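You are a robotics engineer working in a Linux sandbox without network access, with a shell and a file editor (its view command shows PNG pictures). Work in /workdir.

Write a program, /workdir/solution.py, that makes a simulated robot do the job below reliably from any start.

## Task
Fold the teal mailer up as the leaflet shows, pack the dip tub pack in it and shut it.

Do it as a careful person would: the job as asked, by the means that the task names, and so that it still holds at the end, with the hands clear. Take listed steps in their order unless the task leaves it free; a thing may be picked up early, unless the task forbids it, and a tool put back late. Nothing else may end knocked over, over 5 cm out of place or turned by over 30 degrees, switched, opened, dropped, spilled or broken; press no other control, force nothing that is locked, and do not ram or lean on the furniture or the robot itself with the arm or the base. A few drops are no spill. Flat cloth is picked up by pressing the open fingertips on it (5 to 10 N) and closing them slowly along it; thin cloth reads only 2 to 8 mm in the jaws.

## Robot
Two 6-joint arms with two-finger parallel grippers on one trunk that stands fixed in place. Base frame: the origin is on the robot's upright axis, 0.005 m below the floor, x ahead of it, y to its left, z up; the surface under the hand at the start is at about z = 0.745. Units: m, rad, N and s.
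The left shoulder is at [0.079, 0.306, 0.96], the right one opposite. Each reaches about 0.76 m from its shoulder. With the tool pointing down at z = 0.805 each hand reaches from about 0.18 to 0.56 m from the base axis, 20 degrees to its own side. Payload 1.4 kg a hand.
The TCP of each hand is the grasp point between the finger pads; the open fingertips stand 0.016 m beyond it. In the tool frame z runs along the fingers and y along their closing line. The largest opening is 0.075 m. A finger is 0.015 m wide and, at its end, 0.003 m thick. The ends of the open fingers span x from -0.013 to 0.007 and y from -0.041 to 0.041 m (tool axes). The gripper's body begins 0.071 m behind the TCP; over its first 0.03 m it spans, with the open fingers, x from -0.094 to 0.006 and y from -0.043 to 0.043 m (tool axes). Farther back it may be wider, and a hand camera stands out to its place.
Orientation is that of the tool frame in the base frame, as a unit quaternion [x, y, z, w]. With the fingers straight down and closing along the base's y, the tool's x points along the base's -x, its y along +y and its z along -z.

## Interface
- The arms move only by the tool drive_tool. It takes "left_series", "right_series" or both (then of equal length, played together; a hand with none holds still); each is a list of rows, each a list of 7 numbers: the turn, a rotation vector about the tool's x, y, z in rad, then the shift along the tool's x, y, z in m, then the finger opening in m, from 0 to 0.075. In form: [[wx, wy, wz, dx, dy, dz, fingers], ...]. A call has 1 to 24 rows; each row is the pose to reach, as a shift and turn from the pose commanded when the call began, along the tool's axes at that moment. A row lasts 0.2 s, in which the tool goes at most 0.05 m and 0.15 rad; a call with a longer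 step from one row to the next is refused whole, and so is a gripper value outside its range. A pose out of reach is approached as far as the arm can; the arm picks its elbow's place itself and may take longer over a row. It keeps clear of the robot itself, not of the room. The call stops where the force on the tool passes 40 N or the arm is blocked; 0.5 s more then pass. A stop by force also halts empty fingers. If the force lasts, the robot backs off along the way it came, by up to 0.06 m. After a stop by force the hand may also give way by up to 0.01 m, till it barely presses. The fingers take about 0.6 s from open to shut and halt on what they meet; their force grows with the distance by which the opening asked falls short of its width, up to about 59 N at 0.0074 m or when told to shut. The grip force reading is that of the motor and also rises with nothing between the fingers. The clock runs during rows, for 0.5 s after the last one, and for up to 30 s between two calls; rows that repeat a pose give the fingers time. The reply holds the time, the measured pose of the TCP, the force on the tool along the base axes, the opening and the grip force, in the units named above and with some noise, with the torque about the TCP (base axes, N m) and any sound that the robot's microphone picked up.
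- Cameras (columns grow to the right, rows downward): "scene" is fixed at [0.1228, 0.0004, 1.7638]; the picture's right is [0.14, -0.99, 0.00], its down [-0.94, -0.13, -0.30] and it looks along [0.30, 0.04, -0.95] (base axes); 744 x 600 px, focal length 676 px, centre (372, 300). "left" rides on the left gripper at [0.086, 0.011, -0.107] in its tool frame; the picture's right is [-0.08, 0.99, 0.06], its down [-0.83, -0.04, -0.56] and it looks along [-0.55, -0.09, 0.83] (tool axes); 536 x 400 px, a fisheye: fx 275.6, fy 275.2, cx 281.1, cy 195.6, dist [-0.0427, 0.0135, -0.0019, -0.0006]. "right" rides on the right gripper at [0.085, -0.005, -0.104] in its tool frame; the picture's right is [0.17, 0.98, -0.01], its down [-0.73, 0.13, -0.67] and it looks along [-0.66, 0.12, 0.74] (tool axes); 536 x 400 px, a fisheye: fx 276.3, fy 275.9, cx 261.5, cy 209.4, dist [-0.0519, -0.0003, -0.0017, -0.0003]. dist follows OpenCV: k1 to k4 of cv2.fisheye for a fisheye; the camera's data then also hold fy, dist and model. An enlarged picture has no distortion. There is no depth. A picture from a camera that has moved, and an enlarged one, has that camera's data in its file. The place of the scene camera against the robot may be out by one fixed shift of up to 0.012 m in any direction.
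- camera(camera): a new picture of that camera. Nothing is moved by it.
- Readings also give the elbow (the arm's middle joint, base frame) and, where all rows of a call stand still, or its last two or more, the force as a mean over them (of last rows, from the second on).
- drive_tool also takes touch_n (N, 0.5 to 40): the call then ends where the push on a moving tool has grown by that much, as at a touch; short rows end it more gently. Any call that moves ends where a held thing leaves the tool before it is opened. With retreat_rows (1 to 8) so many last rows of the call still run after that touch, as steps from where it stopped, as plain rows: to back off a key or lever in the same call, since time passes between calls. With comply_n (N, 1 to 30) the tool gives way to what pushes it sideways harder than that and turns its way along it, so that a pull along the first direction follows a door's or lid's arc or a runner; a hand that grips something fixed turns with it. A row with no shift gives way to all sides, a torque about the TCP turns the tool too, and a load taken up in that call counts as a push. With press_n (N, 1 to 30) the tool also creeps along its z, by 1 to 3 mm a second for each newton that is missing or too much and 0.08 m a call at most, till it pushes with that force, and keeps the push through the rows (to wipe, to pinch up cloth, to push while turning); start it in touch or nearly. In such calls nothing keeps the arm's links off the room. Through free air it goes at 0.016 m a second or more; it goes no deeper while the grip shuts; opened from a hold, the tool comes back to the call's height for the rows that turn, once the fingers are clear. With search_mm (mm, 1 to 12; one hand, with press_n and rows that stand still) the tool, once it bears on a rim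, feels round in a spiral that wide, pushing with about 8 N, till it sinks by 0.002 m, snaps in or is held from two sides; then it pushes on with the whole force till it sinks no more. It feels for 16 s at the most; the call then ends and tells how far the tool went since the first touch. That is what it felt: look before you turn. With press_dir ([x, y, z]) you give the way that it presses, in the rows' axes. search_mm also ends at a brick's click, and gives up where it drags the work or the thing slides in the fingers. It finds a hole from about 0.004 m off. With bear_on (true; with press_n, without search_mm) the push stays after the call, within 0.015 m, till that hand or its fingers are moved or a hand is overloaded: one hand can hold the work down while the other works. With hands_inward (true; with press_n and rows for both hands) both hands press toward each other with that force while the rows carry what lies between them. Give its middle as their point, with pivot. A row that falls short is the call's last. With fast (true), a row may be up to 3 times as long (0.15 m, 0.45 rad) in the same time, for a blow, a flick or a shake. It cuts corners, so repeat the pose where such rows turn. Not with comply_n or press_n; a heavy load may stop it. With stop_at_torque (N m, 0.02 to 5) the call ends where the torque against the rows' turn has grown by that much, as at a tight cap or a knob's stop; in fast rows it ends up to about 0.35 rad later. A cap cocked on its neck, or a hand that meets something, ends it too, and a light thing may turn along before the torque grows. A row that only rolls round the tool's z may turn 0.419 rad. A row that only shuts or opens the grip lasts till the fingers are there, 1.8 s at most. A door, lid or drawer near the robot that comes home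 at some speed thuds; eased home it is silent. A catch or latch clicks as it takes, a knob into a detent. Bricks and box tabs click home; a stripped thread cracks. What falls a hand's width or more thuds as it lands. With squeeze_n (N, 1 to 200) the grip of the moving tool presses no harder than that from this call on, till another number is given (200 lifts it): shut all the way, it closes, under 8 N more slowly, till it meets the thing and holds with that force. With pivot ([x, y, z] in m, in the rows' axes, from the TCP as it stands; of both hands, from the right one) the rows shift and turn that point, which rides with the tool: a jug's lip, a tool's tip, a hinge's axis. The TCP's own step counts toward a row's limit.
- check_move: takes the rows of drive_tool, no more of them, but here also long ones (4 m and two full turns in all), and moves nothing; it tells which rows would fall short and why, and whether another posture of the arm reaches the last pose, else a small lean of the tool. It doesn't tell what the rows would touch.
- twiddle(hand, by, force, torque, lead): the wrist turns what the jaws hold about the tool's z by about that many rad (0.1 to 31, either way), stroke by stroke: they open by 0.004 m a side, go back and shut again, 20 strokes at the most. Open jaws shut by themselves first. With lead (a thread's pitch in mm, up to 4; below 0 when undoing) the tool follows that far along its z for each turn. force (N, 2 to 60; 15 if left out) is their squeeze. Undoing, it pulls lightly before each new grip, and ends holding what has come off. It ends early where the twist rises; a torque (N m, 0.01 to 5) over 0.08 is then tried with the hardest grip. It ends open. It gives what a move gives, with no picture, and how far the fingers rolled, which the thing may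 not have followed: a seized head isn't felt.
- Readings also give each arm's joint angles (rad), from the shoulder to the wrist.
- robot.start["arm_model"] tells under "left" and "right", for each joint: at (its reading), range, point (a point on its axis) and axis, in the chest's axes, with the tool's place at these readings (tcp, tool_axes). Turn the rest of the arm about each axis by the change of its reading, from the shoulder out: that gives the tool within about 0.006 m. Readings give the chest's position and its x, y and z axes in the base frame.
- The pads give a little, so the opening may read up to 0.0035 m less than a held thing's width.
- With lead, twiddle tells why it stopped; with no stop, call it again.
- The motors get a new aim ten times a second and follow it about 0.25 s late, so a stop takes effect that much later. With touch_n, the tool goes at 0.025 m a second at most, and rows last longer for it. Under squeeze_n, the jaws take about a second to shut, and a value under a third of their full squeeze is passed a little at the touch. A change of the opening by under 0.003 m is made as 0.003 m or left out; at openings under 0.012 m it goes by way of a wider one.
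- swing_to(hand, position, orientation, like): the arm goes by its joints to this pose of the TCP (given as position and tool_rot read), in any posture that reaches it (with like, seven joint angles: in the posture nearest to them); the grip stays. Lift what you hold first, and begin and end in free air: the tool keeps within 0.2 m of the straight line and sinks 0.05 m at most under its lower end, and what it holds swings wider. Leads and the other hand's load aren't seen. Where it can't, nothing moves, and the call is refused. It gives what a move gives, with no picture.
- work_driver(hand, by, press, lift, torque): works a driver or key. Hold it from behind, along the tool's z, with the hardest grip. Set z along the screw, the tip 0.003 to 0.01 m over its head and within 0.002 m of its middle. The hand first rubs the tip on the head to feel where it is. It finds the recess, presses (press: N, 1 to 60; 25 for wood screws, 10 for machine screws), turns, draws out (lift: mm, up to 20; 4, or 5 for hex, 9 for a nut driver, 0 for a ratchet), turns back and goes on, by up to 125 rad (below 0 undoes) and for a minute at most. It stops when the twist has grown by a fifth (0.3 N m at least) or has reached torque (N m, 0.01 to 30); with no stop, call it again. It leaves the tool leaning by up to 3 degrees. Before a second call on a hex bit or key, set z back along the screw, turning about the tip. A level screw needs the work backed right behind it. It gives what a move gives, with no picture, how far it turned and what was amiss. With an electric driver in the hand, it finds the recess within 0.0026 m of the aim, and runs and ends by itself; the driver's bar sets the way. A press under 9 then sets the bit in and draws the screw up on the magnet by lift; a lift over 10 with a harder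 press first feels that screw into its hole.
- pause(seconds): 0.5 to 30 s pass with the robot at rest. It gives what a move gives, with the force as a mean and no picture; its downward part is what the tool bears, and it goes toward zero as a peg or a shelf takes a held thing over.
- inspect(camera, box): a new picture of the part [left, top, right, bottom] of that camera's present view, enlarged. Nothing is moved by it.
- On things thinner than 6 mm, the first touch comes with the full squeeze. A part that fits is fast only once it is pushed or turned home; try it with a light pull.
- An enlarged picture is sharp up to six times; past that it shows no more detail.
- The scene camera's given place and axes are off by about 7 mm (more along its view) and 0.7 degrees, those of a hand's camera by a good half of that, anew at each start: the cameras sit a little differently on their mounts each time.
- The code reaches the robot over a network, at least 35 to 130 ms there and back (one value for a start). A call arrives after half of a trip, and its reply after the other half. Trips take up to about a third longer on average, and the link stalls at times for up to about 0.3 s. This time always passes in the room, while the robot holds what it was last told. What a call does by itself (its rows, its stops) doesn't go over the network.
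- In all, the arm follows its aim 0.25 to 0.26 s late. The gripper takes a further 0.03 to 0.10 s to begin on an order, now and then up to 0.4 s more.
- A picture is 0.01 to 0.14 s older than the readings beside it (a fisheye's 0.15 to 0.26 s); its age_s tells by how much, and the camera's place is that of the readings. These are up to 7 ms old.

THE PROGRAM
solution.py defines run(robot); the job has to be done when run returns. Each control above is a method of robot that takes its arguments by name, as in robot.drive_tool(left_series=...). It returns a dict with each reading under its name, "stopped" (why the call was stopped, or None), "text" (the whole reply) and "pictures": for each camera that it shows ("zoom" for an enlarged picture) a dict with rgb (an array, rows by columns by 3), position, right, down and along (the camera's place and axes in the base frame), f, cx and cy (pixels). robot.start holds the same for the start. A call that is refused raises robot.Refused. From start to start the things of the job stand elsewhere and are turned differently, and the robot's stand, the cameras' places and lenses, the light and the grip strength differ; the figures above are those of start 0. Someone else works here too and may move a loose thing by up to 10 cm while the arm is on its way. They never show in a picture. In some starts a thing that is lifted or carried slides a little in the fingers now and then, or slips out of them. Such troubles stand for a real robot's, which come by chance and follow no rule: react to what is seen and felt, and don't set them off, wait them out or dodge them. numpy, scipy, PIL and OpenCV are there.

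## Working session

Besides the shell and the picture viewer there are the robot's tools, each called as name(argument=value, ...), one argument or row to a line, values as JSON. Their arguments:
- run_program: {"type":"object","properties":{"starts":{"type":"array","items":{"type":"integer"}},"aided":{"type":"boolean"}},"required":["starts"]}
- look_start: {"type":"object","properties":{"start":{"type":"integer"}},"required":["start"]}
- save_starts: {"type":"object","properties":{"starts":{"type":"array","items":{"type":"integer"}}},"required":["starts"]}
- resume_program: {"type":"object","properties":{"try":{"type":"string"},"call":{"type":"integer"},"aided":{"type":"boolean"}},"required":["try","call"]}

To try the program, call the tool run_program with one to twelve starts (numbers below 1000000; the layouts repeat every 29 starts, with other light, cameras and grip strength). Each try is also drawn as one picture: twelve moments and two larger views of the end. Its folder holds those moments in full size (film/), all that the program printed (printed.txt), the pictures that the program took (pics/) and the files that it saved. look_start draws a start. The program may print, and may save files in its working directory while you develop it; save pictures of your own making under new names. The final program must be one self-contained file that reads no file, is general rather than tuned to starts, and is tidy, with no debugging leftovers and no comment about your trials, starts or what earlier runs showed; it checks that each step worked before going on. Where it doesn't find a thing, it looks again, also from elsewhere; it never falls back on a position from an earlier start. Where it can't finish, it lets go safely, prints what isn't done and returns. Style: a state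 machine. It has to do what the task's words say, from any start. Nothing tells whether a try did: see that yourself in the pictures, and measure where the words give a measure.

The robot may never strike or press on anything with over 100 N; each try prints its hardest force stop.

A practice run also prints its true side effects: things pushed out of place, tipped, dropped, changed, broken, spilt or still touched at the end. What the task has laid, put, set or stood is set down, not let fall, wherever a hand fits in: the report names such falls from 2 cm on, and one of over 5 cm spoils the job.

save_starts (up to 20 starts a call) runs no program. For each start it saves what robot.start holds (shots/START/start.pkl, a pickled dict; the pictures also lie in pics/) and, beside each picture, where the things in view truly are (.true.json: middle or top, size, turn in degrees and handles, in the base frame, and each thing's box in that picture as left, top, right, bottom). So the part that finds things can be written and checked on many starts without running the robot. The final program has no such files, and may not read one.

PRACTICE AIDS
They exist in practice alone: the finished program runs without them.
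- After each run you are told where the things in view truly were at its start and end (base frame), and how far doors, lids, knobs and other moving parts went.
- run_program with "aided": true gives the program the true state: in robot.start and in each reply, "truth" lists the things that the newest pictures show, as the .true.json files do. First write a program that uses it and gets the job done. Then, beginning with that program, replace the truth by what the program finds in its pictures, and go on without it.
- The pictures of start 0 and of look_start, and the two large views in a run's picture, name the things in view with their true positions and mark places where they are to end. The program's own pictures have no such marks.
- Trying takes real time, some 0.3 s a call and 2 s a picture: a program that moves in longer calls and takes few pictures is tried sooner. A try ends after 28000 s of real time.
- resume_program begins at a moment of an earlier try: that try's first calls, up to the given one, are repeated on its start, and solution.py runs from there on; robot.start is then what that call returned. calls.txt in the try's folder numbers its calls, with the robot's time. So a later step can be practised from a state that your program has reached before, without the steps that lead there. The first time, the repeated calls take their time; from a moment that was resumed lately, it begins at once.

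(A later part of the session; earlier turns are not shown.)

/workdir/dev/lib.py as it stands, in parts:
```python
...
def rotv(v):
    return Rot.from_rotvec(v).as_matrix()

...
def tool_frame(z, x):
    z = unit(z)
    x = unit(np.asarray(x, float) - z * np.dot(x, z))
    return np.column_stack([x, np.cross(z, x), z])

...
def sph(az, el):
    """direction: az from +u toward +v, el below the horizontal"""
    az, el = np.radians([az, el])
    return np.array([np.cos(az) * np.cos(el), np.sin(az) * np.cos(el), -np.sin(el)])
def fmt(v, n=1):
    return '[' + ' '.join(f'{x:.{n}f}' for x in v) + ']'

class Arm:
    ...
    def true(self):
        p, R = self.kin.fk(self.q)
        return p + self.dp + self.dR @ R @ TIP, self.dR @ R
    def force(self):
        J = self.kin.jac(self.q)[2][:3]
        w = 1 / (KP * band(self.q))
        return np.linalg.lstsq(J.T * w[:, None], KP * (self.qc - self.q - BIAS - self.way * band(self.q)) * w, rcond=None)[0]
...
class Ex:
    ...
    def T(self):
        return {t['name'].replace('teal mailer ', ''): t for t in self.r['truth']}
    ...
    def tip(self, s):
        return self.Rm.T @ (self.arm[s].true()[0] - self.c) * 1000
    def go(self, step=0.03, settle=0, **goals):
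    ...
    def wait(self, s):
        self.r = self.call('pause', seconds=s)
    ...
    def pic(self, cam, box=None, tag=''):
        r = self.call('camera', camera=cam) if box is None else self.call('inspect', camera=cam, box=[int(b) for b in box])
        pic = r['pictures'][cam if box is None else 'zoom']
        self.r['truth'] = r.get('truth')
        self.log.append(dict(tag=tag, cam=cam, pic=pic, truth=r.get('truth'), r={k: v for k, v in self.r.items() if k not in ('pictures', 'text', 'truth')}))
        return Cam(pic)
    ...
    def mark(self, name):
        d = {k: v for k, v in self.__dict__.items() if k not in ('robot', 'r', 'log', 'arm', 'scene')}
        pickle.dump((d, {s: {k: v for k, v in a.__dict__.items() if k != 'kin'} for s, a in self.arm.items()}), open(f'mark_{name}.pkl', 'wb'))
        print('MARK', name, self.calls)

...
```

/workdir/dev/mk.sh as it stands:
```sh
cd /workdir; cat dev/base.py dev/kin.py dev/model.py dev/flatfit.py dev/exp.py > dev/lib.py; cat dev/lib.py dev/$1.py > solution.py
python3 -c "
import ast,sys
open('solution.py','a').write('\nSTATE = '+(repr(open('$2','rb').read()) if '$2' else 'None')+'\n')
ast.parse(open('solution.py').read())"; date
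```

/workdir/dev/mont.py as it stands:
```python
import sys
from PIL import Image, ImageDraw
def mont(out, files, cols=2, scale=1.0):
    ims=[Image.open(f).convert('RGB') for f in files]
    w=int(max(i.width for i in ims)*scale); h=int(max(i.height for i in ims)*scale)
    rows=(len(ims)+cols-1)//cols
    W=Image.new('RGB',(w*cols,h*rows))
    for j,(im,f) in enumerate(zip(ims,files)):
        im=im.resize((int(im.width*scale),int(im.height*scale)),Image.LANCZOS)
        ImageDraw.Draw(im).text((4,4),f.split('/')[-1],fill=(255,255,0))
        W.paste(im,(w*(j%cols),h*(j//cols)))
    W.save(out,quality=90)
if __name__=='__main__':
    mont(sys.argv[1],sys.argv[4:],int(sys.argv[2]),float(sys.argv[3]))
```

resume_program(
  try="015_start1",
  call=10,
  aided=true,
)

```text
start 1: the program ran to its end; ended at 106 s after 58 calls; force stops 0; side effects: tub mailer is still touched; picture: runs/020_start1/film.png
truly, at the start (base frame, m): teal mailer middle [0.304, 0.076, 0.737], turned -93.0 degrees; dip tub pack middle [0.604, -0.197, 0.756], turned 151.0 degrees; teal mailer inside top [0.308, 0.076, 0.738], turned -93.0 degrees; teal mailer left outer wall middle [0.311, 0.199, 0.737], turned to -0.0 degrees (shut 90.0, open 0.0); teal mailer left front ear middle [0.234, 0.195, 0.737], turned to -0.0 degrees (shut 90.0, open 0.0); teal mailer left wall top middle [0.313, 0.229, 0.737], turned to 0.0 degrees (shut 90.0, open 0.0); teal mailer left back ear middle [0.387, 0.187, 0.737], turned to 0.0 degrees (shut 90.0, open 0.0); teal mailer left inner wall middle [0.314, 0.259, 0.737], turned to 0.0 degrees (shut 90.0, open 0.0); teal mailer front wall middle [0.227, 0.08, 0.737], turned to -0.0 degrees (shut 90.0, open 0.0); teal mailer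 back wall middle [0.382, 0.072, 0.737], turned to -0.0 degrees (shut 90.0, open 0.0); teal mailer left lid wing middle [0.465, 0.171, 0.737], turned to 0.0 degrees (shut 90.0, open 0.0); teal mailer lid middle [0.459, 0.068, 0.737], turned to -0.0 degrees (shut 90.0, open 0.0); teal mailer right outer wall middle [0.298, -0.047, 0.737], turned to -0.0 degrees (shut 90.0, open 0.0); teal mailer right front ear middle [0.221, -0.035, 0.737], turned to -0.0 degrees (shut 90.0, open 0.0); teal mailer right back ear middle [0.375, -0.043, 0.737], turned to 0.0 degrees (shut 90.0, open 0.0); teal mailer right wall top middle [0.296, -0.077, 0.737], turned to 0.0 degrees (shut 90.0, open 0.0)
truly, at the end (base frame, m): teal mailer middle [0.353, 0.014, 0.737], turned -89.0 degrees; dip tub pack middle [0.604, -0.197, 0.756], turned 151.0 degrees; teal mailer inside top [0.356, 0.014, 0.738], turned -89.0 degrees; teal mailer left outer wall middle [0.351, 0.137, 0.737], turned to 0.0 degrees (shut 90.0, open 0.0); teal mailer left wall top middle [0.351, 0.168, 0.737], turned to -0.0 degrees (shut 90.0, open 0.0); teal mailer left front ear middle [0.275, 0.128, 0.737], turned to 0.0 degrees (shut 90.0, open 0.0); teal mailer left back ear middle [0.428, 0.13, 0.737], turned to 0.0 degrees (shut 90.0, open 0.0); teal mailer right inner wall middle [0.355, -0.169, 0.737], turned to -0.0 degrees (shut 90.0, open 0.0); teal mailer right wall top middle [0.354, -0.139, 0.737], turned to -0.2 degrees (shut 90.0, open 0.0); teal mailer left inner wall middle [0.351, 0.197, 0.737], turned to -0.0 degrees (shut 90.0, open 0.0); teal mailer front wall middle [0.275, 0.013, 0.737], turned to 0.0 degrees (shut 90.0, open 0.0); teal mailer right outer wall middle [0.354, -0.109, 0.737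], turned to 0.1 degrees (shut 90.0, open 0.0); teal mailer back wall middle [0.431, 0.015, 0.737], turned to 0.0 degrees (shut 90.0, open 0.0); teal mailer right back ear middle [0.431, -0.1, 0.737], turned to 0.0 degrees (shut 90.0, open 0.0); teal mailer right front ear middle [0.277, -0.102, 0.737], turned to 0.0 degrees (shut 90.0, open 0.0); teal mailer left lid wing middle [0.507, 0.12, 0.737], turned to 0.0 degrees (shut 90.0, open 0.0)
truly, parts that move: teal mailer left outer wall turns from 90 (shut) to 0 (open) degrees: -0 at the start, -0 to -0 on the way, 0 at the end; teal mailer left front ear turns from 90 (shut) to 0 (open) degrees: -0 at the start, -0 to -0 on the way, 0 at the end; teal mailer left wall top turns from 90 (shut) to 0 (open) degrees: 0 at the start, 0 to 0 on the way, -0 at the end; teal mailer left back ear turns from 90 (shut) to 0 (open) degrees: 0 at the start, 0 to 0 on the way, 0 at the end; teal mailer left inner wall turns from 90 (shut) to 0 (open) degrees: 0 at the start, 0 to 0 on the way, -0 at the end; teal mailer front wall turns from 90 (shut) to 0 (open) degrees: -0 at the start, -0 to -0 on the way, 0 at the end; teal mailer back wall turns from 90 (shut) to 0 (open) degrees: -0 at the start, -0 to -0 on the way, 0 at the end; teal mailer left lid wing turns from 90 (shut) to 0 (open) degrees: 0 at the start, 0 to 0 on the way, 0 at the end
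-- 10 push t=21 r[205.7 0.6 -3.4] e[0 1 -1] F[-2.9 0.1 -1.1] m[0 0 0]-89/0 
up t=23 r[203.9 0.5 14.7] e[1 -0 -1] F[-2.5 -0.0 1.5] m[0 0 0]-89/0 Ri=3.3 Ro=5.3 Rt=3.8
rel t=25 m[0 0 0]-89/0 Ri=0.9 Rt=0.7
-- 10 push t=28 r[205.4 2.5 -3.4] e[-0 3 -1] F[-2.7 0.0 0.1] m[0 0 0]-89/0 Ri=0.9 Rt=0.6
up t=31 r[203.5 1.8 15.0] e[1 -1 -1] F[-2.5 0.2 1.4] m[0 0 0]-89/0 Ri=3.6 Ro=6.0 Rt=4.2
held t=51 r[203.5 1.8 15.0] e[1 -1 -1] F[-2.5 0.2 1.4] m[0 0 0]-89/0 Ri=3.6 Ro=6.0 Rt=4.2
rel t=53 m[0 0 0]-89/0 Ri=0.8 Rt=0.6
-- 20 push t=56 r[205.5 0.3 -3.6] e[-0 0 -1] F[-3.0 -0.1 -1.3] m[0 0 0]-89/0 Ri=0.7 Rt=0.6
up t=60 r[198.2 0.7 33.9] e[1 0 -1] F[-3.1 -0.2 -1.5] m[0 0 0]-89/0 Ri=8.9 Ro=10 Rt=9.8
rel t=62 m[0 0 0]-89/0 Ro=0.2
-- 30 push t=65 r[205.8 1.1 -3.8] e[0 1 -1] F[-2.7 0.2 0.1] m[0 0 0]-89/0 Ro=0.2
up t=70 r[178.8 1.5 51.8] e[-11 0 -0] F[0.0 -0.1 -0.2] m[0 0 0]-89/0 Ro=0.2 Rt=-0.3
rel t=71 m[0 0 0]-89/0 Ro=0.2 Rt=-0.3
-- 40 push t=75 r[205.1 0.0 -3.5] e[-1 0 -1] F[-2.8 0.1 -1.2] m[0 0 0]-89/0 Ro=0.2 Rt=-0.3
up t=81 r[165.8 0.8 68.5] e[-12 1 0] F[0.3 0.0 -1.3] m[0 0 0]-89/0 Rt=-0.2
rel t=82 m[0 0 0]-89/0 Rt=-0.2
-- 50 push t=86 r[205.7 0.2 -3.5] e[0 0 -1] F[-3.1 -0.0 -1.6] m[0 0 0]-89/0 Rt=-0.2
up t=94 r[157.4 1.2 79.6] e[-7 1 -2] F[-0.4 -0.1 -1.0] m[0 0 0]-89/0 Rt=-0.2
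rel t=95 m[0 0 0]-89/0 Rt=-0.2
wait t=106 m[0 0 0]-89/0 Rt=-0.2
```

```bash
cd /workdir && cat > dev/e8.py <<'EOF'
def main(b, a, w, H):
    P = b.P
    zl, xl = sph(0,55), [-1,0,0]
    end = a+2*H+2
    b.go(left=[P([-70,0,40],zl,xl,0),P([-70,0,8])])
    b.go(step=.003,left=P([-70,0,0],F=[0,0,-10]))
    for el,f,g in ((68,3,40),(58,3,40),(48,3,40),(40,3,40)):
        zr, xr = sph(180,el), [0,-1,0]
        R = tool_frame(zr,xr); at = np.array([0,-(g/2+1)*np.sign(R[2,1]),0]); o = -R@at
        def st(t): print(fmt(b.tip('right')-o),fmt(b.Rm.T@b.arm['right'].force()),end=' '); b.st(t,[])
        b.go(right=[P(o+[end-10,0,30],zr,xr,g),P(o+[end-10,0,0],F=[0,0,-3]),P(o+[end-10,0,10]),P(o+[end+10,0,10])]); st(f'--- el {el}')
        for k in range(2):
            b.go(step=.003,right=[P(o+[end+8,0,-1.5],F=[0,0,-1]),P(o+[end+1,0,-1.5],F=[-1,0,-1]),P(F=[-f,0,-1])]); st('push')
            e = b.tip('right')
            b.go(step=0.0015,right=[P(e+[0,0,1],F=[-f,0,0]),P(e+[0,0,5],F=[-f,0,0])]); st('h5')
            if k==0:
                b.go(step=0.003,right=[P(e+[8,0,3])]); st('out')
        b.go(step=0.003,right=[P(e+[-15,0,12],F=[-1,0,0])]); st('in')
        b.pic('right')
        b.go(right=P(e+[15,0,12])); b.st('rel',[])
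EOF
sh dev/mk.sh e8 runs/015_start1/mark_drag.pkl
```

```text
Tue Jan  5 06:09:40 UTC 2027
```

resume_program(
  try="015_start1",
  call=10,
  aided=true,
)

```text
start 1: the program ran to its end; ended at 79 s after 72 calls; force stops 0; side effects: tub mailer is still touched; picture: runs/021_start1/film.png
truly, at the start (base frame, m): teal mailer middle [0.304, 0.076, 0.737], turned -93.0 degrees; dip tub pack middle [0.604, -0.197, 0.756], turned 151.0 degrees; teal mailer inside top [0.308, 0.076, 0.738], turned -93.0 degrees; teal mailer left outer wall middle [0.311, 0.199, 0.737], turned to -0.0 degrees (shut 90.0, open 0.0); teal mailer left front ear middle [0.234, 0.195, 0.737], turned to -0.0 degrees (shut 90.0, open 0.0); teal mailer left wall top middle [0.313, 0.229, 0.737], turned to 0.0 degrees (shut 90.0, open 0.0); teal mailer left back ear middle [0.387, 0.187, 0.737], turned to 0.0 degrees (shut 90.0, open 0.0); teal mailer left inner wall middle [0.314, 0.259, 0.737], turned to 0.0 degrees (shut 90.0, open 0.0); teal mailer front wall middle [0.227, 0.08, 0.737], turned to -0.0 degrees (shut 90.0, open 0.0); teal mailer back wall middle [0.382, 0.072, 0.737], turned to -0.0 degrees (shut 90.0, open 0.0); teal mailer left lid wing middle [0.465, 0.171, 0.737], turned to 0.0 degrees (shut 90.0, open 0.0); teal mailer lid middle [0.459, 0.068, 0.737], turned to -0.0 degrees (shut 90.0, open 0.0); teal mailer right outer wall middle [0.298, -0.047, 0.737], turned to -0.0 degrees (shut 90.0, open 0.0); teal mailer right front ear middle [0.221, -0.035, 0.737], turned to -0.0 degrees (shut 90.0, open 0.0); teal mailer right back ear middle [0.375, -0.043, 0.737], turned to 0.0 degrees (shut 90.0, open 0.0); teal mailer right wall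 top middle [0.296, -0.077, 0.737], turned to 0.0 degrees (shut 90.0, open 0.0)
truly, at the end (base frame, m): teal mailer middle [0.353, 0.015, 0.737], turned -89.0 degrees; dip tub pack middle [0.604, -0.197, 0.756], turned 151.0 degrees; teal mailer inside top [0.357, 0.015, 0.738], turned -89.0 degrees; teal mailer left outer wall middle [0.351, 0.138, 0.737], turned to 0.0 degrees (shut 90.0, open 0.0); teal mailer right inner wall middle [0.355, -0.169, 0.737], turned to 0.0 degrees (shut 90.0, open 0.0); teal mailer left wall top middle [0.351, 0.168, 0.737], turned to -0.0 degrees (shut 90.0, open 0.0); teal mailer right wall top middle [0.355, -0.139, 0.737], turned to -0.1 degrees (shut 90.0, open 0.0); teal mailer left front ear middle [0.275, 0.129, 0.737], turned to 0.0 degrees (shut 90.0, open 0.0); teal mailer left back ear middle [0.428, 0.131, 0.737], turned to 0.0 degrees (shut 90.0, open 0.0); teal mailer front wall middle [0.275, 0.014, 0.737], turned to 0.0 degrees (shut 90.0, open 0.0); teal mailer left inner wall middle [0.351, 0.198, 0.737], turned to -0.0 degrees (shut 90.0, open 0.0); teal mailer right outer wall middle [0.354, -0.108, 0.737], turned to 0.0 degrees (shut 90.0, open 0.0); teal mailer back wall middle [0.431, 0.016, 0.737], turned to 0.0 degrees (shut 90.0, open 0.0); teal mailer right back ear middle [0.431, -0.099, 0.737], turned to 0.0 degrees (shut 90.0, open 0.0); teal mailer right front ear middle [0.277, -0.101, 0.737], turned to 0.0 degrees (shut 90.0, open 0.0); teal mailer left lid wing middle [0.507, 0.121, 0.737], turned to 0.0 degrees (shut 90.0, open 0.0)
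truly, parts that move: teal mailer left outer wall turns from 90 (shut) to 0 (open) degrees: -0 at the start, -0 to -0 on the way, 0 at the end; teal mailer left front ear turns from 90 (shut) to 0 (open) degrees: -0 at the start, -0 to -0 on the way, 0 at the end; teal mailer left wall top turns from 90 (shut) to 0 (open) degrees: 0 at the start, 0 to 0 on the way, -0 at the end; teal mailer left back ear turns from 90 (shut) to 0 (open) degrees: 0 at the start, 0 to 0 on the way, 0 at the end; teal mailer left inner wall turns from 90 (shut) to 0 (open) degrees: 0 at the start, 0 to 0 on the way, -0 at the end; teal mailer front wall turns from 90 (shut) to 0 (open) degrees: -0 at the start, -0 to -0 on the way, 0 at the end; teal mailer back wall turns from 90 (shut) to 0 (open) degrees: -0 at the start, -0 to -0 on the way, 0 at the end; teal mailer left lid wing turns from 90 (shut) to 0 (open) degrees: 0 at the start, 0 to 0 on the way, 0 at the end
[216.3 0.6 9.9] [-0.4 -0.1 -0.6] --- el 68 t=20 m[0 0 0]-89/0 
[212.0 -1.2 -2.4] [-5.5 -0.6 -4.6] push t=22 m[0 0 0]-89/0 
[206.8 -0.7 3.2] [-1.4 -0.0 1.1] h5 t=24 m[0 0 0]-89/0 Ri=0.3 Ro=1.8 Rt=0.5
[219.3 -0.8 0.7] [0.3 0.0 0.4] out t=26 m[0 0 0]-89/0 Ri=0.3 Ro=0.9 Rt=0.5
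[204.7 2.7 -2.0] [-1.8 0.1 1.2] push t=28 m[0 0 0]-89/0 Ri=0.3 Ro=0.8 Rt=0.5
[204.3 2.8 0.8] [-2.6 -0.0 0.8] h5 t=30 m[0 0 0]-89/0 Ri=0.3 Ro=1.9 Rt=0.5
[202.7 3.0 5.2] [-5.1 -0.6 -2.7] in t=32 m[0 0 0]-89/0 Ri=1.7 Ro=3.0 Rt=2.1
rel t=33 m[0 0 0]-89/0 Ri=1.3 Ro=0.3 Rt=1.2
[217.0 -2.6 5.6] [-0.1 -0.3 0.5] --- el 58 t=35 m[0 0 0]-89/0 
[204.7 -1.3 -1.4] [-2.3 0.3 -0.6] push t=38 m[-1 0 0]-89/0 
[204.9 -0.8 1.9] [-3.2 -0.2 -0.5] h5 t=40 m[-1 0 0]-89/0 Ro=1.1
[214.0 -1.5 0.3] [-0.7 0.0 -0.5] out t=41 m[-1 0 0]-89/0 Ro=1.0
[205.0 0.0 -0.9] [-2.9 -0.3 -1.9] push t=43 m[-1 0 0]-89/0 Ro=1.0
[204.4 -0.8 3.4] [-3.0 -0.1 -0.4] h5 t=45 m[-1 0 0]-89/0 Ri=0.5 Ro=2.5 Rt=0.8
[202.7 0.4 3.9] [-4.7 -0.0 0.0] in t=47 m[-1 0 0]-89/0 Ri=0.9 Ro=2.9 Rt=1.3
rel t=48 m[-1 0 0]-89/0 Ri=1.2 Ro=0.3 Rt=1.2
[216.8 2.5 9.1] [-0.7 -0.2 -0.7] --- el 48 t=50 m[-1 0 0]-89/0 
[205.1 0.8 0.2] [-2.1 -0.1 -0.5] push t=52 m[-1 0 0]-89/0 
[200.8 -0.7 5.4] [-0.3 0.2 1.8] h5 t=55 m[-1 0 0]-89/0 
[213.4 0.7 2.9] [-0.4 0.2 -0.3] out t=56 m[-1 0 0]-89/0 
[207.1 1.5 0.2] [-3.1 0.3 -1.0] push t=58 m[-1 0 0]-89/0 
[201.4 3.4 9.9] [-1.6 -0.4 -0.9] h5 t=60 m[-1 0 0]-89/0 
[188.8 0.8 13.8] [0.0 0.1 -0.2] in t=62 m[-1 0 0]-89/0 
rel t=63 m[-1 0 0]-89/0 
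[219.1 0.3 7.4] [-1.5 -0.1 -0.2] --- el 40 t=66 m[-1 0 0]-89/0 
[205.6 1.8 1.9] [-2.2 0.3 -0.3] push t=68 m[-1 0 0]-89/0 
[198.5 1.0 11.1] [0.5 -0.1 0.7] h5 t=70 m[-1 0 0]-89/0 
[213.4 1.8 4.2] [-0.0 -0.2 -0.2] out t=72 m[-1 0 0]-89/0 
[207.3 1.4 0.7] [-3.4 0.3 -1.4] push t=74 m[-1 0 0]-89/0 
[201.3 4.3 10.1] [-0.2 -0.2 0.5] h5 t=76 m[-1 0 0]-89/0 
[188.3 1.5 16.7] [0.3 -0.1 -0.5] in t=78 m[-1 0 0]-89/0 
rel t=79 m[-1 0 0]-89/0
```

```bash
cd /workdir && cat > dev/e8.py <<'EOF'
def main(b, a, w, H):
    P = b.P
    zl, xl = sph(0,55), [-1,0,0]
    end = a+2*H+2
    b.go(left=[P([-70,0,40],zl,xl,0),P([-70,0,8])])
    b.go(step=.003,left=P([-70,0,0],F=[0,0,-10]))
    g=40; f=3
    def zoom():
        b.pic('right',[200,110,290,180])
    for el,yaw,roll,lean in ((68,-8,30,30),(68,8,30,30),(68,8,-30,30)):
        R0 = tool_frame(sph(180,el), [0,-1,0]); s=np.sign(R0[2,1]); at = np.array([0,-(g/2)*s,0])
        def W(p,R,F=(0,0,0)): return P(p,R[:,2],R[:,0],g,F,at)
        def tip(): return b.tip('right')+b.Rm.T@b.arm['right'].true()[1]@at
        def st(t): print(fmt(tip()),fmt(b.Rm.T@b.arm['right'].force()),end=' '); b.st(t,[])
        R = rotv([0,0,np.radians(yaw)])@R0
        b.go(right=[W([end-10,0,30],R),W([end-10,0,0],R,[0,0,-3]),W([end-10,0,10],R),W([end+10,0,10],R)]); st(f'--- {yaw} {roll}')
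        b.go(step=.003,right=[W([end+8,0,-1],R,[0,0,-0.5]),W([end+1,0,-1],R,[-1,0,-0.5]),P(F=[-f,0,-1.5])]); st('push'); zoom()
        e = tip()
        b.go(step=0.003,right=[W(e+[0,0,1],R,[-f,0,0]),W(e+[-1,0,16],R,[-f,0,0])]); st('up'); zoom()
        e = tip()
        Rs=[R@rotv([0,s*np.radians(roll)*k/10,0]) for k in range(1,11)]; print(fmt(Rs[-1][:,0],2))
        b.go(right=[W(e,r,[-f,0,0]) for r in Rs]); st('roll')
        Rs=[rotv([0,np.radians(lean)*k/10,0])@Rs[-1] for k in range(1,11)]
        b.go(right=[W(e,r,[-f,0,0]) for r in Rs]); st('lean')
        b.go(step=0.003,right=[W(e+[-12,0,3],Rs[-1],[-1,0,0])]); st('in'); zoom()
        b.go(right=W(e+[15,0,0],Rs[-1])); b.st('rel',[])
EOF
sh dev/mk.sh e8 runs/015_start1/mark_drag.pkl
```

```text
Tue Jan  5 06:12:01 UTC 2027
```

resume_program(
  try="015_start1",
  call=10,
  aided=true,
)

```text
start 1: the program ran to its end; ended at 49 s after 36 calls; force stops 0; side effects: tub mailer is still touched; picture: runs/022_start1/film.png
truly, at the start (base frame, m): teal mailer middle [0.304, 0.076, 0.737], turned -93.0 degrees; dip tub pack middle [0.604, -0.197, 0.756], turned 151.0 degrees; teal mailer inside top [0.308, 0.076, 0.738], turned -93.0 degrees; teal mailer left outer wall middle [0.311, 0.199, 0.737], turned to -0.0 degrees (shut 90.0, open 0.0); teal mailer left front ear middle [0.234, 0.195, 0.737], turned to -0.0 degrees (shut 90.0, open 0.0); teal mailer left wall top middle [0.313, 0.229, 0.737], turned to 0.0 degrees (shut 90.0, open 0.0); teal mailer left back ear middle [0.387, 0.187, 0.737], turned to 0.0 degrees (shut 90.0, open 0.0); teal mailer left inner wall middle [0.314, 0.259, 0.737], turned to 0.0 degrees (shut 90.0, open 0.0); teal mailer front wall middle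 [0.227, 0.08, 0.737], turned to -0.0 degrees (shut 90.0, open 0.0); teal mailer back wall middle [0.382, 0.072, 0.737], turned to -0.0 degrees (shut 90.0, open 0.0); teal mailer left lid wing middle [0.465, 0.171, 0.737], turned to 0.0 degrees (shut 90.0, open 0.0); teal mailer lid middle [0.459, 0.068, 0.737], turned to -0.0 degrees (shut 90.0, open 0.0); teal mailer right outer wall middle [0.298, -0.047, 0.737], turned to -0.0 degrees (shut 90.0, open 0.0); teal mailer right front ear middle [0.221, -0.035, 0.737], turned to -0.0 degrees (shut 90.0, open 0.0); teal mailer right back ear middle [0.375, -0.043, 0.737], turned to 0.0 degrees (shut 90.0, open 0.0); teal mailer right wall top middle [0.296, -0.077, 0.737], turned to 0.0 degrees (shut 90.0, open 0.0)
truly, at the end (base frame, m): teal mailer middle [0.353, 0.014, 0.737], turned -89.0 degrees; dip tub pack middle [0.604, -0.197, 0.756], turned 151.0 degrees; teal mailer inside top [0.356, 0.014, 0.738], turned -89.0 degrees; teal mailer right inner wall middle [0.355, -0.169, 0.737], turned to 0.2 degrees (shut 90.0, open 0.0); teal mailer left outer wall middle [0.351, 0.137, 0.737], turned to 0.0 degrees (shut 90.0, open 0.0); teal mailer right wall top middle [0.354, -0.139, 0.737], turned to -0.0 degrees (shut 90.0, open 0.0); teal mailer right outer wall middle [0.354, -0.109, 0.737], turned to 0.0 degrees (shut 90.0, open 0.0); teal mailer left wall top middle [0.351, 0.168, 0.737], turned to 0.0 degrees (shut 90.0, open 0.0); teal mailer left front ear middle [0.275, 0.128, 0.737], turned to 0.0 degrees (shut 90.0, open 0.0); teal mailer left back ear middle [0.428, 0.13, 0.737], turned to 0.0 degrees (shut 90.0, open 0.0); teal mailer front wall middle [0.275, 0.013, 0.737], turned to 0.0 degrees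 (shut 90.0, open 0.0); teal mailer left inner wall middle [0.351, 0.198, 0.737], turned to -0.0 degrees (shut 90.0, open 0.0); teal mailer right back ear middle [0.431, -0.1, 0.737], turned to 0.0 degrees (shut 90.0, open 0.0); teal mailer back wall middle [0.431, 0.015, 0.737], turned to -0.0 degrees (shut 90.0, open 0.0); teal mailer right front ear middle [0.277, -0.102, 0.737], turned to 0.0 degrees (shut 90.0, open 0.0); teal mailer left lid wing middle [0.507, 0.12, 0.737], turned to 0.0 degrees (shut 90.0, open 0.0)
truly, parts that move: teal mailer left outer wall turns from 90 (shut) to 0 (open) degrees: -0 at the start, -0 to -0 on the way, 0 at the end; teal mailer left front ear turns from 90 (shut) to 0 (open) degrees: -0 at the start, -0 to -0 on the way, 0 at the end; teal mailer left wall top turns from 90 (shut) to 0 (open) degrees: 0 at the start, 0 to 0 on the way, 0 at the end; teal mailer left back ear turns from 90 (shut) to 0 (open) degrees: 0 at the start, 0 to 0 on the way, 0 at the end; teal mailer left inner wall turns from 90 (shut) to 0 (open) degrees: 0 at the start, 0 to 0 on the way, -0 at the end; teal mailer front wall turns from 90 (shut) to 0 (open) degrees: -0 at the start, -0 to -0 on the way, 0 at the end; teal mailer back wall turns from 90 (shut) to 0 (open) degrees: -0 at the start, -0 to -0 on the way, -0 at the end; teal mailer left lid wing turns from 90 (shut) to 0 (open) degrees: 0 at the start, 0 to 0 on the way, 0 at the end
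[216.9 0.4 9.9] [-0.6 -0.3 -0.7] --- -8 30 t=20 m[0 0 0]-89/0 
[207.3 -2.5 -2.2] [-3.4 0.0 -2.1] push t=22 m[0 0 0]-89/0 
[204.0 -2.7 12.5] [-1.8 0.1 1.5] up t=24 m[0 0 0]-89/0 Ri=2.1 Ro=4.9 Rt=2.5
[0.06 -0.88 0.46]
[192.4 -1.4 12.9] [0.3 -0.1 0.9] roll t=27 m[0 0 0]-89/0 Ri=0.9 Rt=0.8
[197.3 -0.1 20.2] [-1.3 -0.6 -1.0] lean t=30 m[0 0 0]-89/0 Ri=0.9 Rt=0.8
[190.2 -1.5 20.6] [-1.1 -0.5 -1.2] in t=32 m[0 0 0]-89/0 Ri=0.9 Rt=0.8
rel t=33 m[0 0 0]-89/0 Ri=0.9 Rt=0.8
[218.2 1.6 9.3] [-0.7 -0.2 -0.3] --- 8 30 t=36 m[0 0 0]-89/0 
[204.8 -0.6 -1.1] [-2.6 -0.1 -1.4] push t=39 m[0 0 0]-89/0 
[204.0 -0.7 13.7] [-2.9 0.1 0.2] up t=41 m[0 0 0]-89/0 Ri=2.5 Ro=4.7 Rt=3.0
[0.31 -0.83 0.46]
[191.4 -0.1 12.7] [0.2 0.5 1.4] roll t=44 m[0 0 0]-89/0 Ri=0.2
[194.1 1.7 15.1] [-0.2 -0.7 0.1] lean t=47 m[0 0 0]-89/0 Ri=0.2
[186.6 -0.9 18.3] [0.4 -0.3 -0.2] in t=48 m[0 0 0]-89/0 Ri=0.2
ERR RuntimeError('unreachable right [ 0.3533 -0.1929  0.7664] [ 0.0265  1.2375  1.1452  1.5059  0.8608 -0.6494]') [359, 390, 295, 257] b.go(right=W(e+[15,0,0],Rs[-1])); b.st('rel',[])
```

```bash
cd /workdir && python3 dev/mont.py view/a.jpg 2 0.9 $(ls runs/022_start1/pics/*zoom*.png | tail -6 | sed -n '1p;2p;4p;5p')
```

```text
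(no output)
```

View /workdir/view/a.jpg

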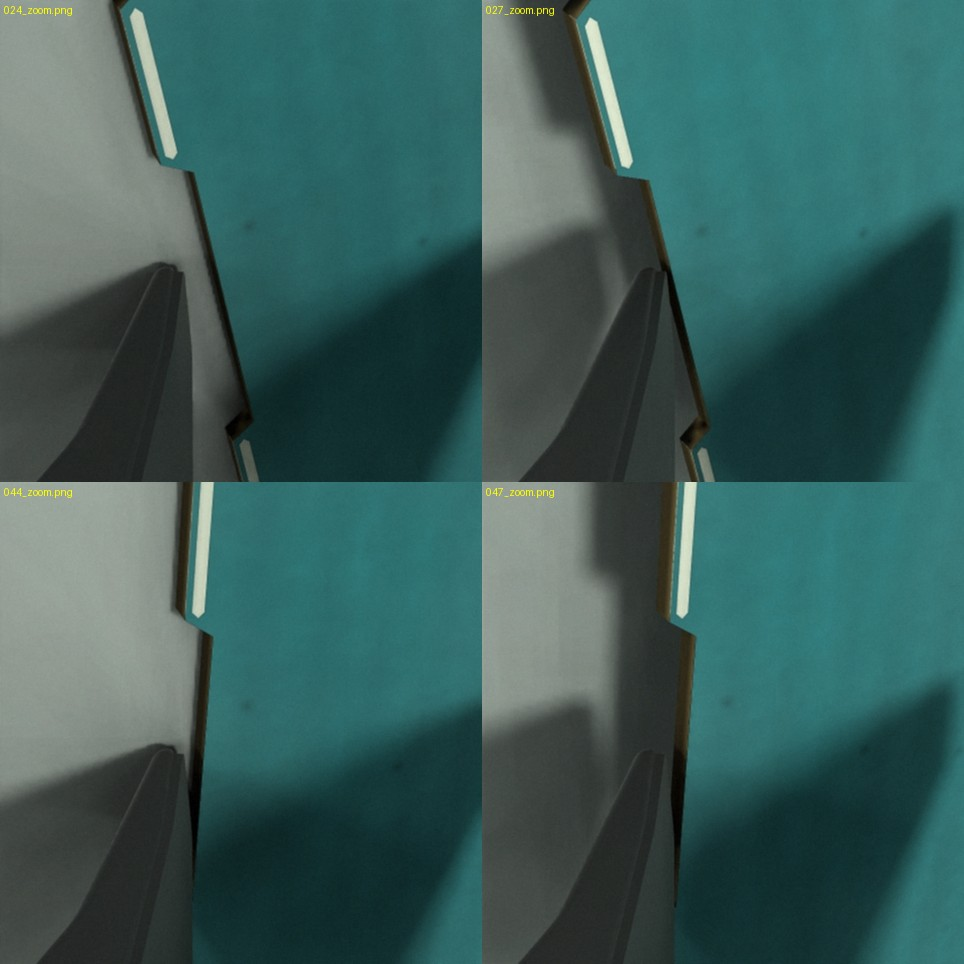

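```bash
cd /workdir && cat > dev/e8.py <<'EOF'
def main(b, a, w, H):
    P = b.P
    zl, xl = sph(0,50), [-1,0,0]
    end = a+2*H+2
    b.go(left=[P([-80,0,40],zl,xl,0),P([-80,0,8])])
    b.go(step=.003,left=P([-80,0,0],F=[0,0,-10]))
    g=50; f=3
    R0 = tool_frame(sph(180,70), [0,-1,0]); s=np.sign(R0[2,1]); at = np.array([0,-(g/2)*s,0])
    def W(p,el,F=(0,0,0)): return P(p,sph(180,el),[0,-1,0],g,F,at)
    def tip(): return b.tip('right')+b.Rm.T@b.arm['right'].true()[1]@at
    def st(t): print(fmt(tip()),fmt(b.Rm.T@b.arm['right'].force()),end=' '); b.st(t,[])
    for el,el2 in ((72,72),(72,45),(60,60),(60,40)):
        b.go(right=[W([end+15,0,30],el),W([end+8,0,5],el)]); st(f'--- {el} {el2}')
        b.go(step=.003,right=[W([end+8,0,-1],el,[0,0,-0.5]),W([end+1,0,-1],el,[-1,0,-0.5]),P(F=[-f,0,-1])]); st('push')
        e = tip()
        def A(t):
            k=min(1,t/25); t=np.radians(t); r=113-min(1.5,t*5); q=max(0,t-0.25)
            return W(e+[r*np.cos(t)-113,0,r*np.sin(t)],el+(el2-el)*k,[-f*np.cos(q),0,-f*np.sin(q)])
        b.go(step=0.004,right=[A(1),A(5),A(10)]); st('up10')
        for t in (20,30,40,50):
            b.go(step=0.004,right=[A(t-5),A(t)]); st(f'up{t}')
            if b.T()['right outer wall']['now']<3: break
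        else: break
    b.pic('right')
    b.go(step=0.004,right=[W(tip()+[25,0,0],el2),W(tip()+[60,0,-15],el2)]); st('rel')
    b.wait(10); st('wait'); b.mark('set')
EOF
sh dev/mk.sh e8 runs/015_start1/mark_drag.pkl
```

```text
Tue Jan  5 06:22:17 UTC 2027
```

resume_program(
  try="015_start1",
  call=10,
  aided=true,
)

```text
start 1: the program ran to its end; ended at 63 s after 40 calls; force stops 0; side effects: tub mailer is still touched; picture: runs/023_start1/film.png
truly, at the start (base frame, m): teal mailer middle [0.304, 0.076, 0.737], turned -93.0 degrees; dip tub pack middle [0.604, -0.197, 0.756], turned 151.0 degrees; teal mailer inside top [0.308, 0.076, 0.738], turned -93.0 degrees; teal mailer left outer wall middle [0.311, 0.199, 0.737], turned to -0.0 degrees (shut 90.0, open 0.0); teal mailer left front ear middle [0.234, 0.195, 0.737], turned to -0.0 degrees (shut 90.0, open 0.0); teal mailer left wall top middle [0.313, 0.229, 0.737], turned to 0.0 degrees (shut 90.0, open 0.0); teal mailer left back ear middle [0.387, 0.187, 0.737], turned to 0.0 degrees (shut 90.0, open 0.0); teal mailer left inner wall middle [0.314, 0.259, 0.737], turned to 0.0 degrees (shut 90.0, open 0.0); teal mailer front wall middle [0.227, 0.08, 0.737], turned to -0.0 degrees (shut 90.0, open 0.0); teal mailer back wall middle [0.382, 0.072, 0.737], turned to -0.0 degrees (shut 90.0, open 0.0); teal mailer left lid wing middle [0.465, 0.171, 0.737], turned to 0.0 degrees (shut 90.0, open 0.0); teal mailer lid middle [0.459, 0.068, 0.737], turned to -0.0 degrees (shut 90.0, open 0.0); teal mailer right outer wall middle [0.298, -0.047, 0.737], turned to -0.0 degrees (shut 90.0, open 0.0); teal mailer right front ear middle [0.221, -0.035, 0.737], turned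 to -0.0 degrees (shut 90.0, open 0.0); teal mailer right back ear middle [0.375, -0.043, 0.737], turned to 0.0 degrees (shut 90.0, open 0.0); teal mailer right wall top middle [0.296, -0.077, 0.737], turned to 0.0 degrees (shut 90.0, open 0.0)
truly, at the end (base frame, m): teal mailer middle [0.353, 0.014, 0.737], turned -89.0 degrees; dip tub pack middle [0.604, -0.197, 0.756], turned 151.0 degrees; teal mailer inside top [0.356, 0.014, 0.738], turned -89.0 degrees; teal mailer left outer wall middle [0.351, 0.137, 0.737], turned to 0.0 degrees (shut 90.0, open 0.0); teal mailer left wall top middle [0.351, 0.168, 0.737], turned to -0.0 degrees (shut 90.0, open 0.0); teal mailer left front ear middle [0.275, 0.128, 0.737], turned to 0.0 degrees (shut 90.0, open 0.0); teal mailer right inner wall middle [0.355, -0.169, 0.737], turned to 0.4 degrees (shut 90.0, open 0.0); teal mailer left back ear middle [0.428, 0.13, 0.737], turned to 0.0 degrees (shut 90.0, open 0.0); teal mailer left inner wall middle [0.351, 0.197, 0.737], turned to -0.0 degrees (shut 90.0, open 0.0); teal mailer right wall top middle [0.354, -0.139, 0.737], turned to 0.2 degrees (shut 90.0, open 0.0); teal mailer front wall middle [0.275, 0.013, 0.737], turned to 0.0 degrees (shut 90.0, open 0.0); teal mailer back wall middle [0.431, 0.015, 0.737], turned to -0.0 degrees (shut 90.0, open 0.0); teal mailer right outer wall middle [0.354, -0.109, 0.737], turned to -0.0 degrees (shut 90.0, open 0.0); teal mailer left lid wing middle [0.507, 0.12, 0.737], turned to 0.0 degrees (shut 90.0, open 0.0); teal mailer right back ear middle [0.431, -0.1, 0.737], turned to 0.0 degrees (shut 90.0, open 0.0); teal mailer right front ear middle [0.277, -0.102, 0.737], turned to 0.0 degrees (shut 90.0, open 0.0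)
truly, parts that move: teal mailer left outer wall turns from 90 (shut) to 0 (open) degrees: -0 at the start, -0 to -0 on the way, 0 at the end; teal mailer left front ear turns from 90 (shut) to 0 (open) degrees: -0 at the start, -0 to -0 on the way, 0 at the end; teal mailer left wall top turns from 90 (shut) to 0 (open) degrees: 0 at the start, 0 to 0 on the way, -0 at the end; teal mailer left back ear turns from 90 (shut) to 0 (open) degrees: 0 at the start, 0 to 0 on the way, 0 at the end; teal mailer left inner wall turns from 90 (shut) to 0 (open) degrees: 0 at the start, 0 to 0 on the way, -0 at the end; teal mailer front wall turns from 90 (shut) to 0 (open) degrees: -0 at the start, -0 to -0 on the way, 0 at the end; teal mailer back wall turns from 90 (shut) to 0 (open) degrees: -0 at the start, -0 to -0 on the way, -0 at the end; teal mailer left lid wing turns from 90 (shut) to 0 (open) degrees: 0 at the start, 0 to 0 on the way, 0 at the end
[213.3 -3.0 3.1] [0.2 0.2 -0.7] --- 72 72 t=19 m[0 0 0]-89/0 
[203.8 -0.6 -1.9] [-2.5 0.1 -1.3] push t=21 m[0 0 0]-89/0 
[193.9 0.5 17.8] [-0.8 0.2 1.6] up10 t=23 m[0 0 0]-89/0 Ri=1.0 Rt=0.9
[187.9 2.0 36.2] [-0.6 -0.3 1.5] up20 t=25 m[0 0 0]-89/0 Ri=1.0 Rt=0.9
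[213.7 -3.2 4.2] [0.1 0.6 0.5] --- 72 45 t=26 m[0 0 0]-89/0 Ri=1.0 Rt=0.9
[203.6 0.3 -1.1] [-2.3 -0.0 -0.8] push t=29 m[0 0 0]-89/0 Ri=0.9 Rt=0.8
[202.3 -0.2 18.0] [-2.9 0.3 1.1] up10 t=31 m[0 0 0]-89/0 Ri=3.7 Ro=6.3 Rt=4.2
[187.7 -0.5 39.8] [-0.1 0.1 0.5] up20 t=33 m[0 0 0]-89/0 Ri=0.5 Rt=0.3
[213.2 -3.4 3.4] [0.2 0.4 0.4] --- 60 60 t=34 m[0 0 0]-89/0 Ri=0.5 Rt=0.3
[212.0 -0.5 -0.9] [-6.4 -0.3 -5.6] push t=36 m[0 0 0]-89/0 Ri=0.5 Rt=0.3
[199.5 -1.6 20.9] [0.2 -0.1 0.7] up10 t=39 m[0 0 0]-89/0 Ri=0.4 Rt=0.2
[194.9 -1.6 39.0] [-0.5 0.0 -0.4] up20 t=41 m[0 0 0]-89/0 Ri=0.4 Rt=0.2
[213.0 -3.1 4.2] [0.5 0.4 0.7] --- 60 40 t=42 m[0 0 0]-89/0 Ri=0.4 Rt=0.2
[212.1 -0.5 -1.3] [-5.8 -0.4 -4.4] push t=44 m[0 0 0]-89/0 Ri=0.4 Rt=0.2
[200.5 -1.9 21.1] [0.2 -0.1 0.5] up10 t=47 m[0 0 0]-89/0 Ri=0.4 Rt=0.2
[196.8 -1.9 39.0] [0.3 0.1 0.7] up20 t=49 m[0 0 0]-89/0 Ri=0.4 Rt=0.2
[256.4 -0.5 23.5] [0.2 -0.2 0.1] rel t=53 m[0 0 0]-89/0 Ri=0.4 Rt=0.2
[256.4 -0.5 23.5] [0.2 -0.2 0.1] wait t=63 m[0 0 0]-89/0 Ri=0.4 Rt=0.2
MARK set 50
```

```bash
cd /workdir && cat > dev/e8.py <<'EOF'
def main(b, a, w, H):
    P = b.P
    zl, xl = sph(0,50), [-1,0,0]
    end = a+2*H+2
    b.go(left=[P([-80,0,40],zl,xl,0),P([-80,0,8])])
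    b.go(step=.003,left=P([-80,0,0],F=[0,0,-10]))
    g=30; f=3
    R0 = tool_frame(sph(180,70), [0,-1,0]); s=np.sign(R0[2,1]); at = np.array([0,-(g/2)*s,0])
    def W(p,el,F=(0,0,0)): return P(p,sph(180,el),[0,-1,0],g,F,at)
    def tip(): return b.tip('right')+b.Rm.T@b.arm['right'].true()[1]@at
    def st(t): print(fmt(tip()),fmt(b.Rm.T@b.arm['right'].force()),end=' '); b.st(t,[])
    zr, xr = sph(180,84), [0,-1,0]
    for el in (35,28,22):
        b.go(right=[P([end+20,0,20],zr,xr,0),P([end+8,0,5])])
        b.go(step=.003,right=[P([end+8,0,-2.5],F=[0,0,-1.5]),P([end,0,-2.5],F=[-1,0,-1.5]),P(F=[-3,0,-1.5])]); b.st(f'-- {el} push',['right'])
        e = b.tip('right')
        b.go(step=.003,right=[P(e+[0,0,1],F=[-3,0,0]),P(e+[-1,0,15],F=[-3,0,0])]); b.st('up',['right'])
        b.go(step=.002,right=[P(e+[0,0,5],F=[-3,0,0]),P(e+[10,0,5])]); b.st('rel',['right'])
        b.go(right=[P([end+30,0,30]),W([end+20,0,20],el),W([end+10,0,6],el)])
        b.go(step=.003,right=[W([end+10,0,0],el,[0,0,-1]),W([end+3,0,0],el,[-1,0,-1])]); st('at'); b.pic('right',[200,110,290,180])
        b.go(step=.003,right=[W([end-10,0,0],el,[-1,0,-1])]); st('in'); b.pic('right',[200,110,290,180])
        if tip()[0]<end-5: break
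    else: return
    b.go(step=.004,right=[W([end-25,0,10],el),W([end-45,0,15],35)]); st('in')
    b.mark('under')
    def A(ang, r):
        t=np.radians(ang); return np.array([a+r*np.cos(t),0,r*np.sin(t)-3*np.cos(t)])
    last=15
    for top in (30,45,60,90,120):
        b.go(step=0.006,right=[W(A(ang,45),35) for ang in range(last+15,top+1,15)]); st(f'a{top}')
        b.go(step=0.01,right=[W(A(x,45),35) for x in range(top-15,14,-15)]+[W(A(8,80),25),W(A(4,100),25)]); st('rel')
        b.wait(5); b.st('wait',[])
        b.go(step=0.01,right=[W(A(8,80),25),W(A(15,45),35)]); 
    b.go(right=W([end+30,0,20],30)); b.wait(20); b.st('wait',[]); b.zoom()
EOF
sh dev/mk.sh e8 runs/015_start1/mark_drag.pkl
```

```text
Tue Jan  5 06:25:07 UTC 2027
```

resume_program(
  try="015_start1",
  call=10,
  aided=true,
)

```text
start 1: the program ran to its end; ended at 130 s after 62 calls; force stops 0; side effects: tub mailer is still touched; picture: runs/024_start1/film.png
truly, at the start (base frame, m): teal mailer middle [0.304, 0.076, 0.737], turned -93.0 degrees; dip tub pack middle [0.604, -0.197, 0.756], turned 151.0 degrees; teal mailer inside top [0.308, 0.076, 0.738], turned -93.0 degrees; teal mailer left outer wall middle [0.311, 0.199, 0.737], turned to -0.0 degrees (shut 90.0, open 0.0); teal mailer left front ear middle [0.234, 0.195, 0.737], turned to -0.0 degrees (shut 90.0, open 0.0); teal mailer left wall top middle [0.313, 0.229, 0.737], turned to 0.0 degrees (shut 90.0, open 0.0); teal mailer left back ear middle [0.387, 0.187, 0.737], turned to 0.0 degrees (shut 90.0, open 0.0); teal mailer left inner wall middle [0.314, 0.259, 0.737], turned to 0.0 degrees (shut 90.0, open 0.0); teal mailer front wall middle [0.227, 0.08, 0.737], turned to -0.0 degrees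 (shut 90.0, open 0.0); teal mailer back wall middle [0.382, 0.072, 0.737], turned to -0.0 degrees (shut 90.0, open 0.0); teal mailer left lid wing middle [0.465, 0.171, 0.737], turned to 0.0 degrees (shut 90.0, open 0.0); teal mailer lid middle [0.459, 0.068, 0.737], turned to -0.0 degrees (shut 90.0, open 0.0); teal mailer right outer wall middle [0.298, -0.047, 0.737], turned to -0.0 degrees (shut 90.0, open 0.0); teal mailer right front ear middle [0.221, -0.035, 0.737], turned to -0.0 degrees (shut 90.0, open 0.0); teal mailer right back ear middle [0.375, -0.043, 0.737], turned to 0.0 degrees (shut 90.0, open 0.0); teal mailer right wall top middle [0.296, -0.077, 0.737], turned to 0.0 degrees (shut 90.0, open 0.0)
truly, at the end (base frame, m): teal mailer middle [0.359, 0.017, 0.737], turned -85.0 degrees; dip tub pack middle [0.604, -0.197, 0.756], turned 151.0 degrees; teal mailer inside top [0.363, 0.018, 0.738], turned -85.0 degrees; teal mailer left outer wall middle [0.35, 0.14, 0.737], turned to 0.5 degrees (shut 90.0, open 0.0); teal mailer left wall top middle [0.347, 0.171, 0.737], turned to -0.0 degrees (shut 90.0, open 0.0); teal mailer left front ear middle [0.274, 0.126, 0.737], turned to 0.5 degrees (shut 90.0, open 0.0); teal mailer right inner wall middle [0.373, -0.151, 0.782], turned to -1.4 degrees (shut 90.0, open 0.0); teal mailer left back ear middle [0.427, 0.138, 0.737], turned to 0.5 degrees (shut 90.0, open 0.0); teal mailer left inner wall middle [0.345, 0.2, 0.738], turned to -0.0 degrees (shut 90.0, open 0.0); teal mailer right wall top middle [0.37, -0.123, 0.772], turned to -19.6 degrees (shut 90.0, open 0.0); teal mailer front wall middle [0.282, 0.011, 0.737], turned to 0.0 degrees (shut 90.0, open 0.0); teal mailer back wall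 middle [0.437, 0.024, 0.737], turned to -0.0 degrees (shut 90.0, open 0.0); teal mailer right outer wall middle [0.369, -0.099, 0.754], turned to 39.3 degrees (shut 90.0, open 0.0); teal mailer right front ear middle [0.292, -0.103, 0.737], turned to 0.0 degrees (shut 90.0, open 0.0); teal mailer left lid wing middle [0.506, 0.133, 0.737], turned to 0.4 degrees (shut 90.0, open 0.0); teal mailer right back ear middle [0.445, -0.091, 0.737], turned to 0.0 degrees (shut 90.0, open 0.0)
truly, parts that move: teal mailer left outer wall turns from 90 (shut) to 0 (open) degrees: -0 at the start, -0 to 0.5 on the way, 0.5 at the end; teal mailer left front ear turns from 90 (shut) to 0 (open) degrees: -0 at the start, -0 to 0.5 on the way, 0.5 at the end; teal mailer left wall top turns from 90 (shut) to 0 (open) degrees: 0 at the start, 0 to 0 on the way, -0 at the end; teal mailer left back ear turns from 90 (shut) to 0 (open) degrees: 0 at the start, 0 to 0.5 on the way, 0.5 at the end; teal mailer left inner wall turns from 90 (shut) to 0 (open) degrees: 0 at the start, 0 to 0 on the way, -0 at the end; teal mailer front wall turns from 90 (shut) to 0 (open) degrees: -0 at the start, -0 to -0 on the way, 0 at the end; teal mailer back wall turns from 90 (shut) to 0 (open) degrees: -0 at the start, -0 to -0 on the way, -0 at the end; teal mailer left lid wing turns from 90 (shut) to 0 (open) degrees: 0 at the start, 0 to 0.4 on the way, 0.4 at the end
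-- 35 push t=21 r[205.5 1.2 -4.0] e[-0 1 -2] F[-2.7 0.1 0.5] m[0 0 0]-89/0 
up t=23 r[204.8 1.6 9.6] e[0 0 -1] F[-2.9 -0.0 1.2] m[0 0 0]-89/0 Ri=2.0 Ro=4.2 Rt=2.4
rel t=26 r[212.6 2.6 0.8] e[-3 1 -0] F[0.5 -0.2 -0.5] m[0 0 0]-89/0 Ri=1.4 Ro=0.8 Rt=1.3
[211.1 0.2 1.8] [-2.9 0.3 -2.2] at t=32 m[0 0 0]-89/0 Ri=1.4 Ro=0.8 Rt=1.3
[199.3 1.9 1.6] [-3.7 0.1 -2.7] in t=33 m[0 0 0]-89/0 Ri=1.4 Ro=2.3 Rt=1.4
[175.6 9.5 8.5] [-6.3 -0.5 -0.2] in t=36 m[-4 6 0]-85/0 Ri=11 Ro=2.6 Rt=11
MARK under 32
[140.0 -0.8 14.5] [-1.5 0.0 1.0] a30 t=38 m[-4 6 0]-86/0 Ri=6.0 Ro=20 Rt=7.6
[197.2 2.1 2.7] [0.1 -0.6 0.6] rel t=41 m[-4 6 0]-86/0 Ri=1.4 Ro=6.0 Rt=1.4
wait t=46 m[-4 6 0]-86/0 Ri=1.4 Ro=6.0 Rt=1.4
[132.5 -0.3 24.5] [-1.9 -0.0 0.3] a45 t=51 m[-4 6 1]-86/0 Lbe=0.4 Lfe=0.4 Lw=0.3 Lo=0.5 Ri=1.6 Ro=30 Rt=3.5
[196.7 1.3 2.4] [-0.1 -0.3 0.2] rel t=54 m[-4 6 0]-86/0 Lbe=0.4 Lfe=0.4 Lw=0.3 Lo=0.5 Ri=1.4 Ro=11 Rt=1.3
wait t=59 m[-4 6 0]-86/0 Lbe=0.4 Lfe=0.4 Lw=0.3 Lo=0.5 Ri=1.4 Ro=11 Rt=1.3
[125.8 -0.6 30.6] [-3.3 0.3 0.4] a60 t=64 m[-4 6 1]-86/0 Lbe=0.4 Lfe=0.4 Lw=0.3 Lo=0.5 Ri=1.4 Ro=40 Rt=1.4
[196.2 0.8 2.1] [0.4 -0.3 0.6] rel t=67 m[-4 6 0]-85/0 Lbe=0.5 Lfe=0.5 Lw=0.4 Lo=0.5 Ri=1.2 Ro=16 Rt=1.1
wait t=73 m[-4 6 0]-85/0 Lbe=0.5 Lfe=0.5 Lw=0.4 Lo=0.5 Ri=1.2 Ro=16 Rt=1.1
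[103.5 -0.8 42.0] [-4.4 0.6 -0.8] a90 t=79 m[-4 6 0]-85/0 Lbe=0.5 Lfe=0.5 Lw=0.4 Lo=0.5 Ri=-8.1 Ro=74 Rt=-9.2
[197.1 0.8 3.0] [-0.6 0.6 0.1] rel t=83 m[-4 6 0]-85/0 Lbe=0.5 Lfe=0.5 Lw=0.4 Lo=0.5 Ri=-1.4 Ro=18 Rt=-1.4
wait t=88 m[-4 6 0]-85/0 Lbe=0.5 Lfe=0.5 Lw=0.4 Lo=0.5 Ri=-1.4 Ro=18 Rt=-1.4
[78.8 -0.0 39.9] [-3.8 0.5 -1.1] a120 t=95 m[-4 6 0]-85/0 Lbe=0.5 Lfe=0.5 Lw=0.4 Lo=0.5 Ri=-13 Ro=108 Rt=-44
[196.1 0.1 2.8] [0.5 -0.3 0.6] rel t=100 m[-4 6 0]-85/0 Lbe=0.5 Lfe=0.5 Lw=0.4 Lo=0.5 Ri=-1.4 Ro=26 Rt=-19
wait t=106 m[-4 6 0]-85/0 Lbe=0.5 Lfe=0.5 Lw=0.4 Lo=0.5 Ri=-1.4 Ro=26 Rt=-19
wait t=130 m[-3 6 0]-85/0 Lbe=0.5 Lfe=0.5 Lw=0.4 Lo=0.5 Ri=-1.4 Ro=39 Rt=-20
```

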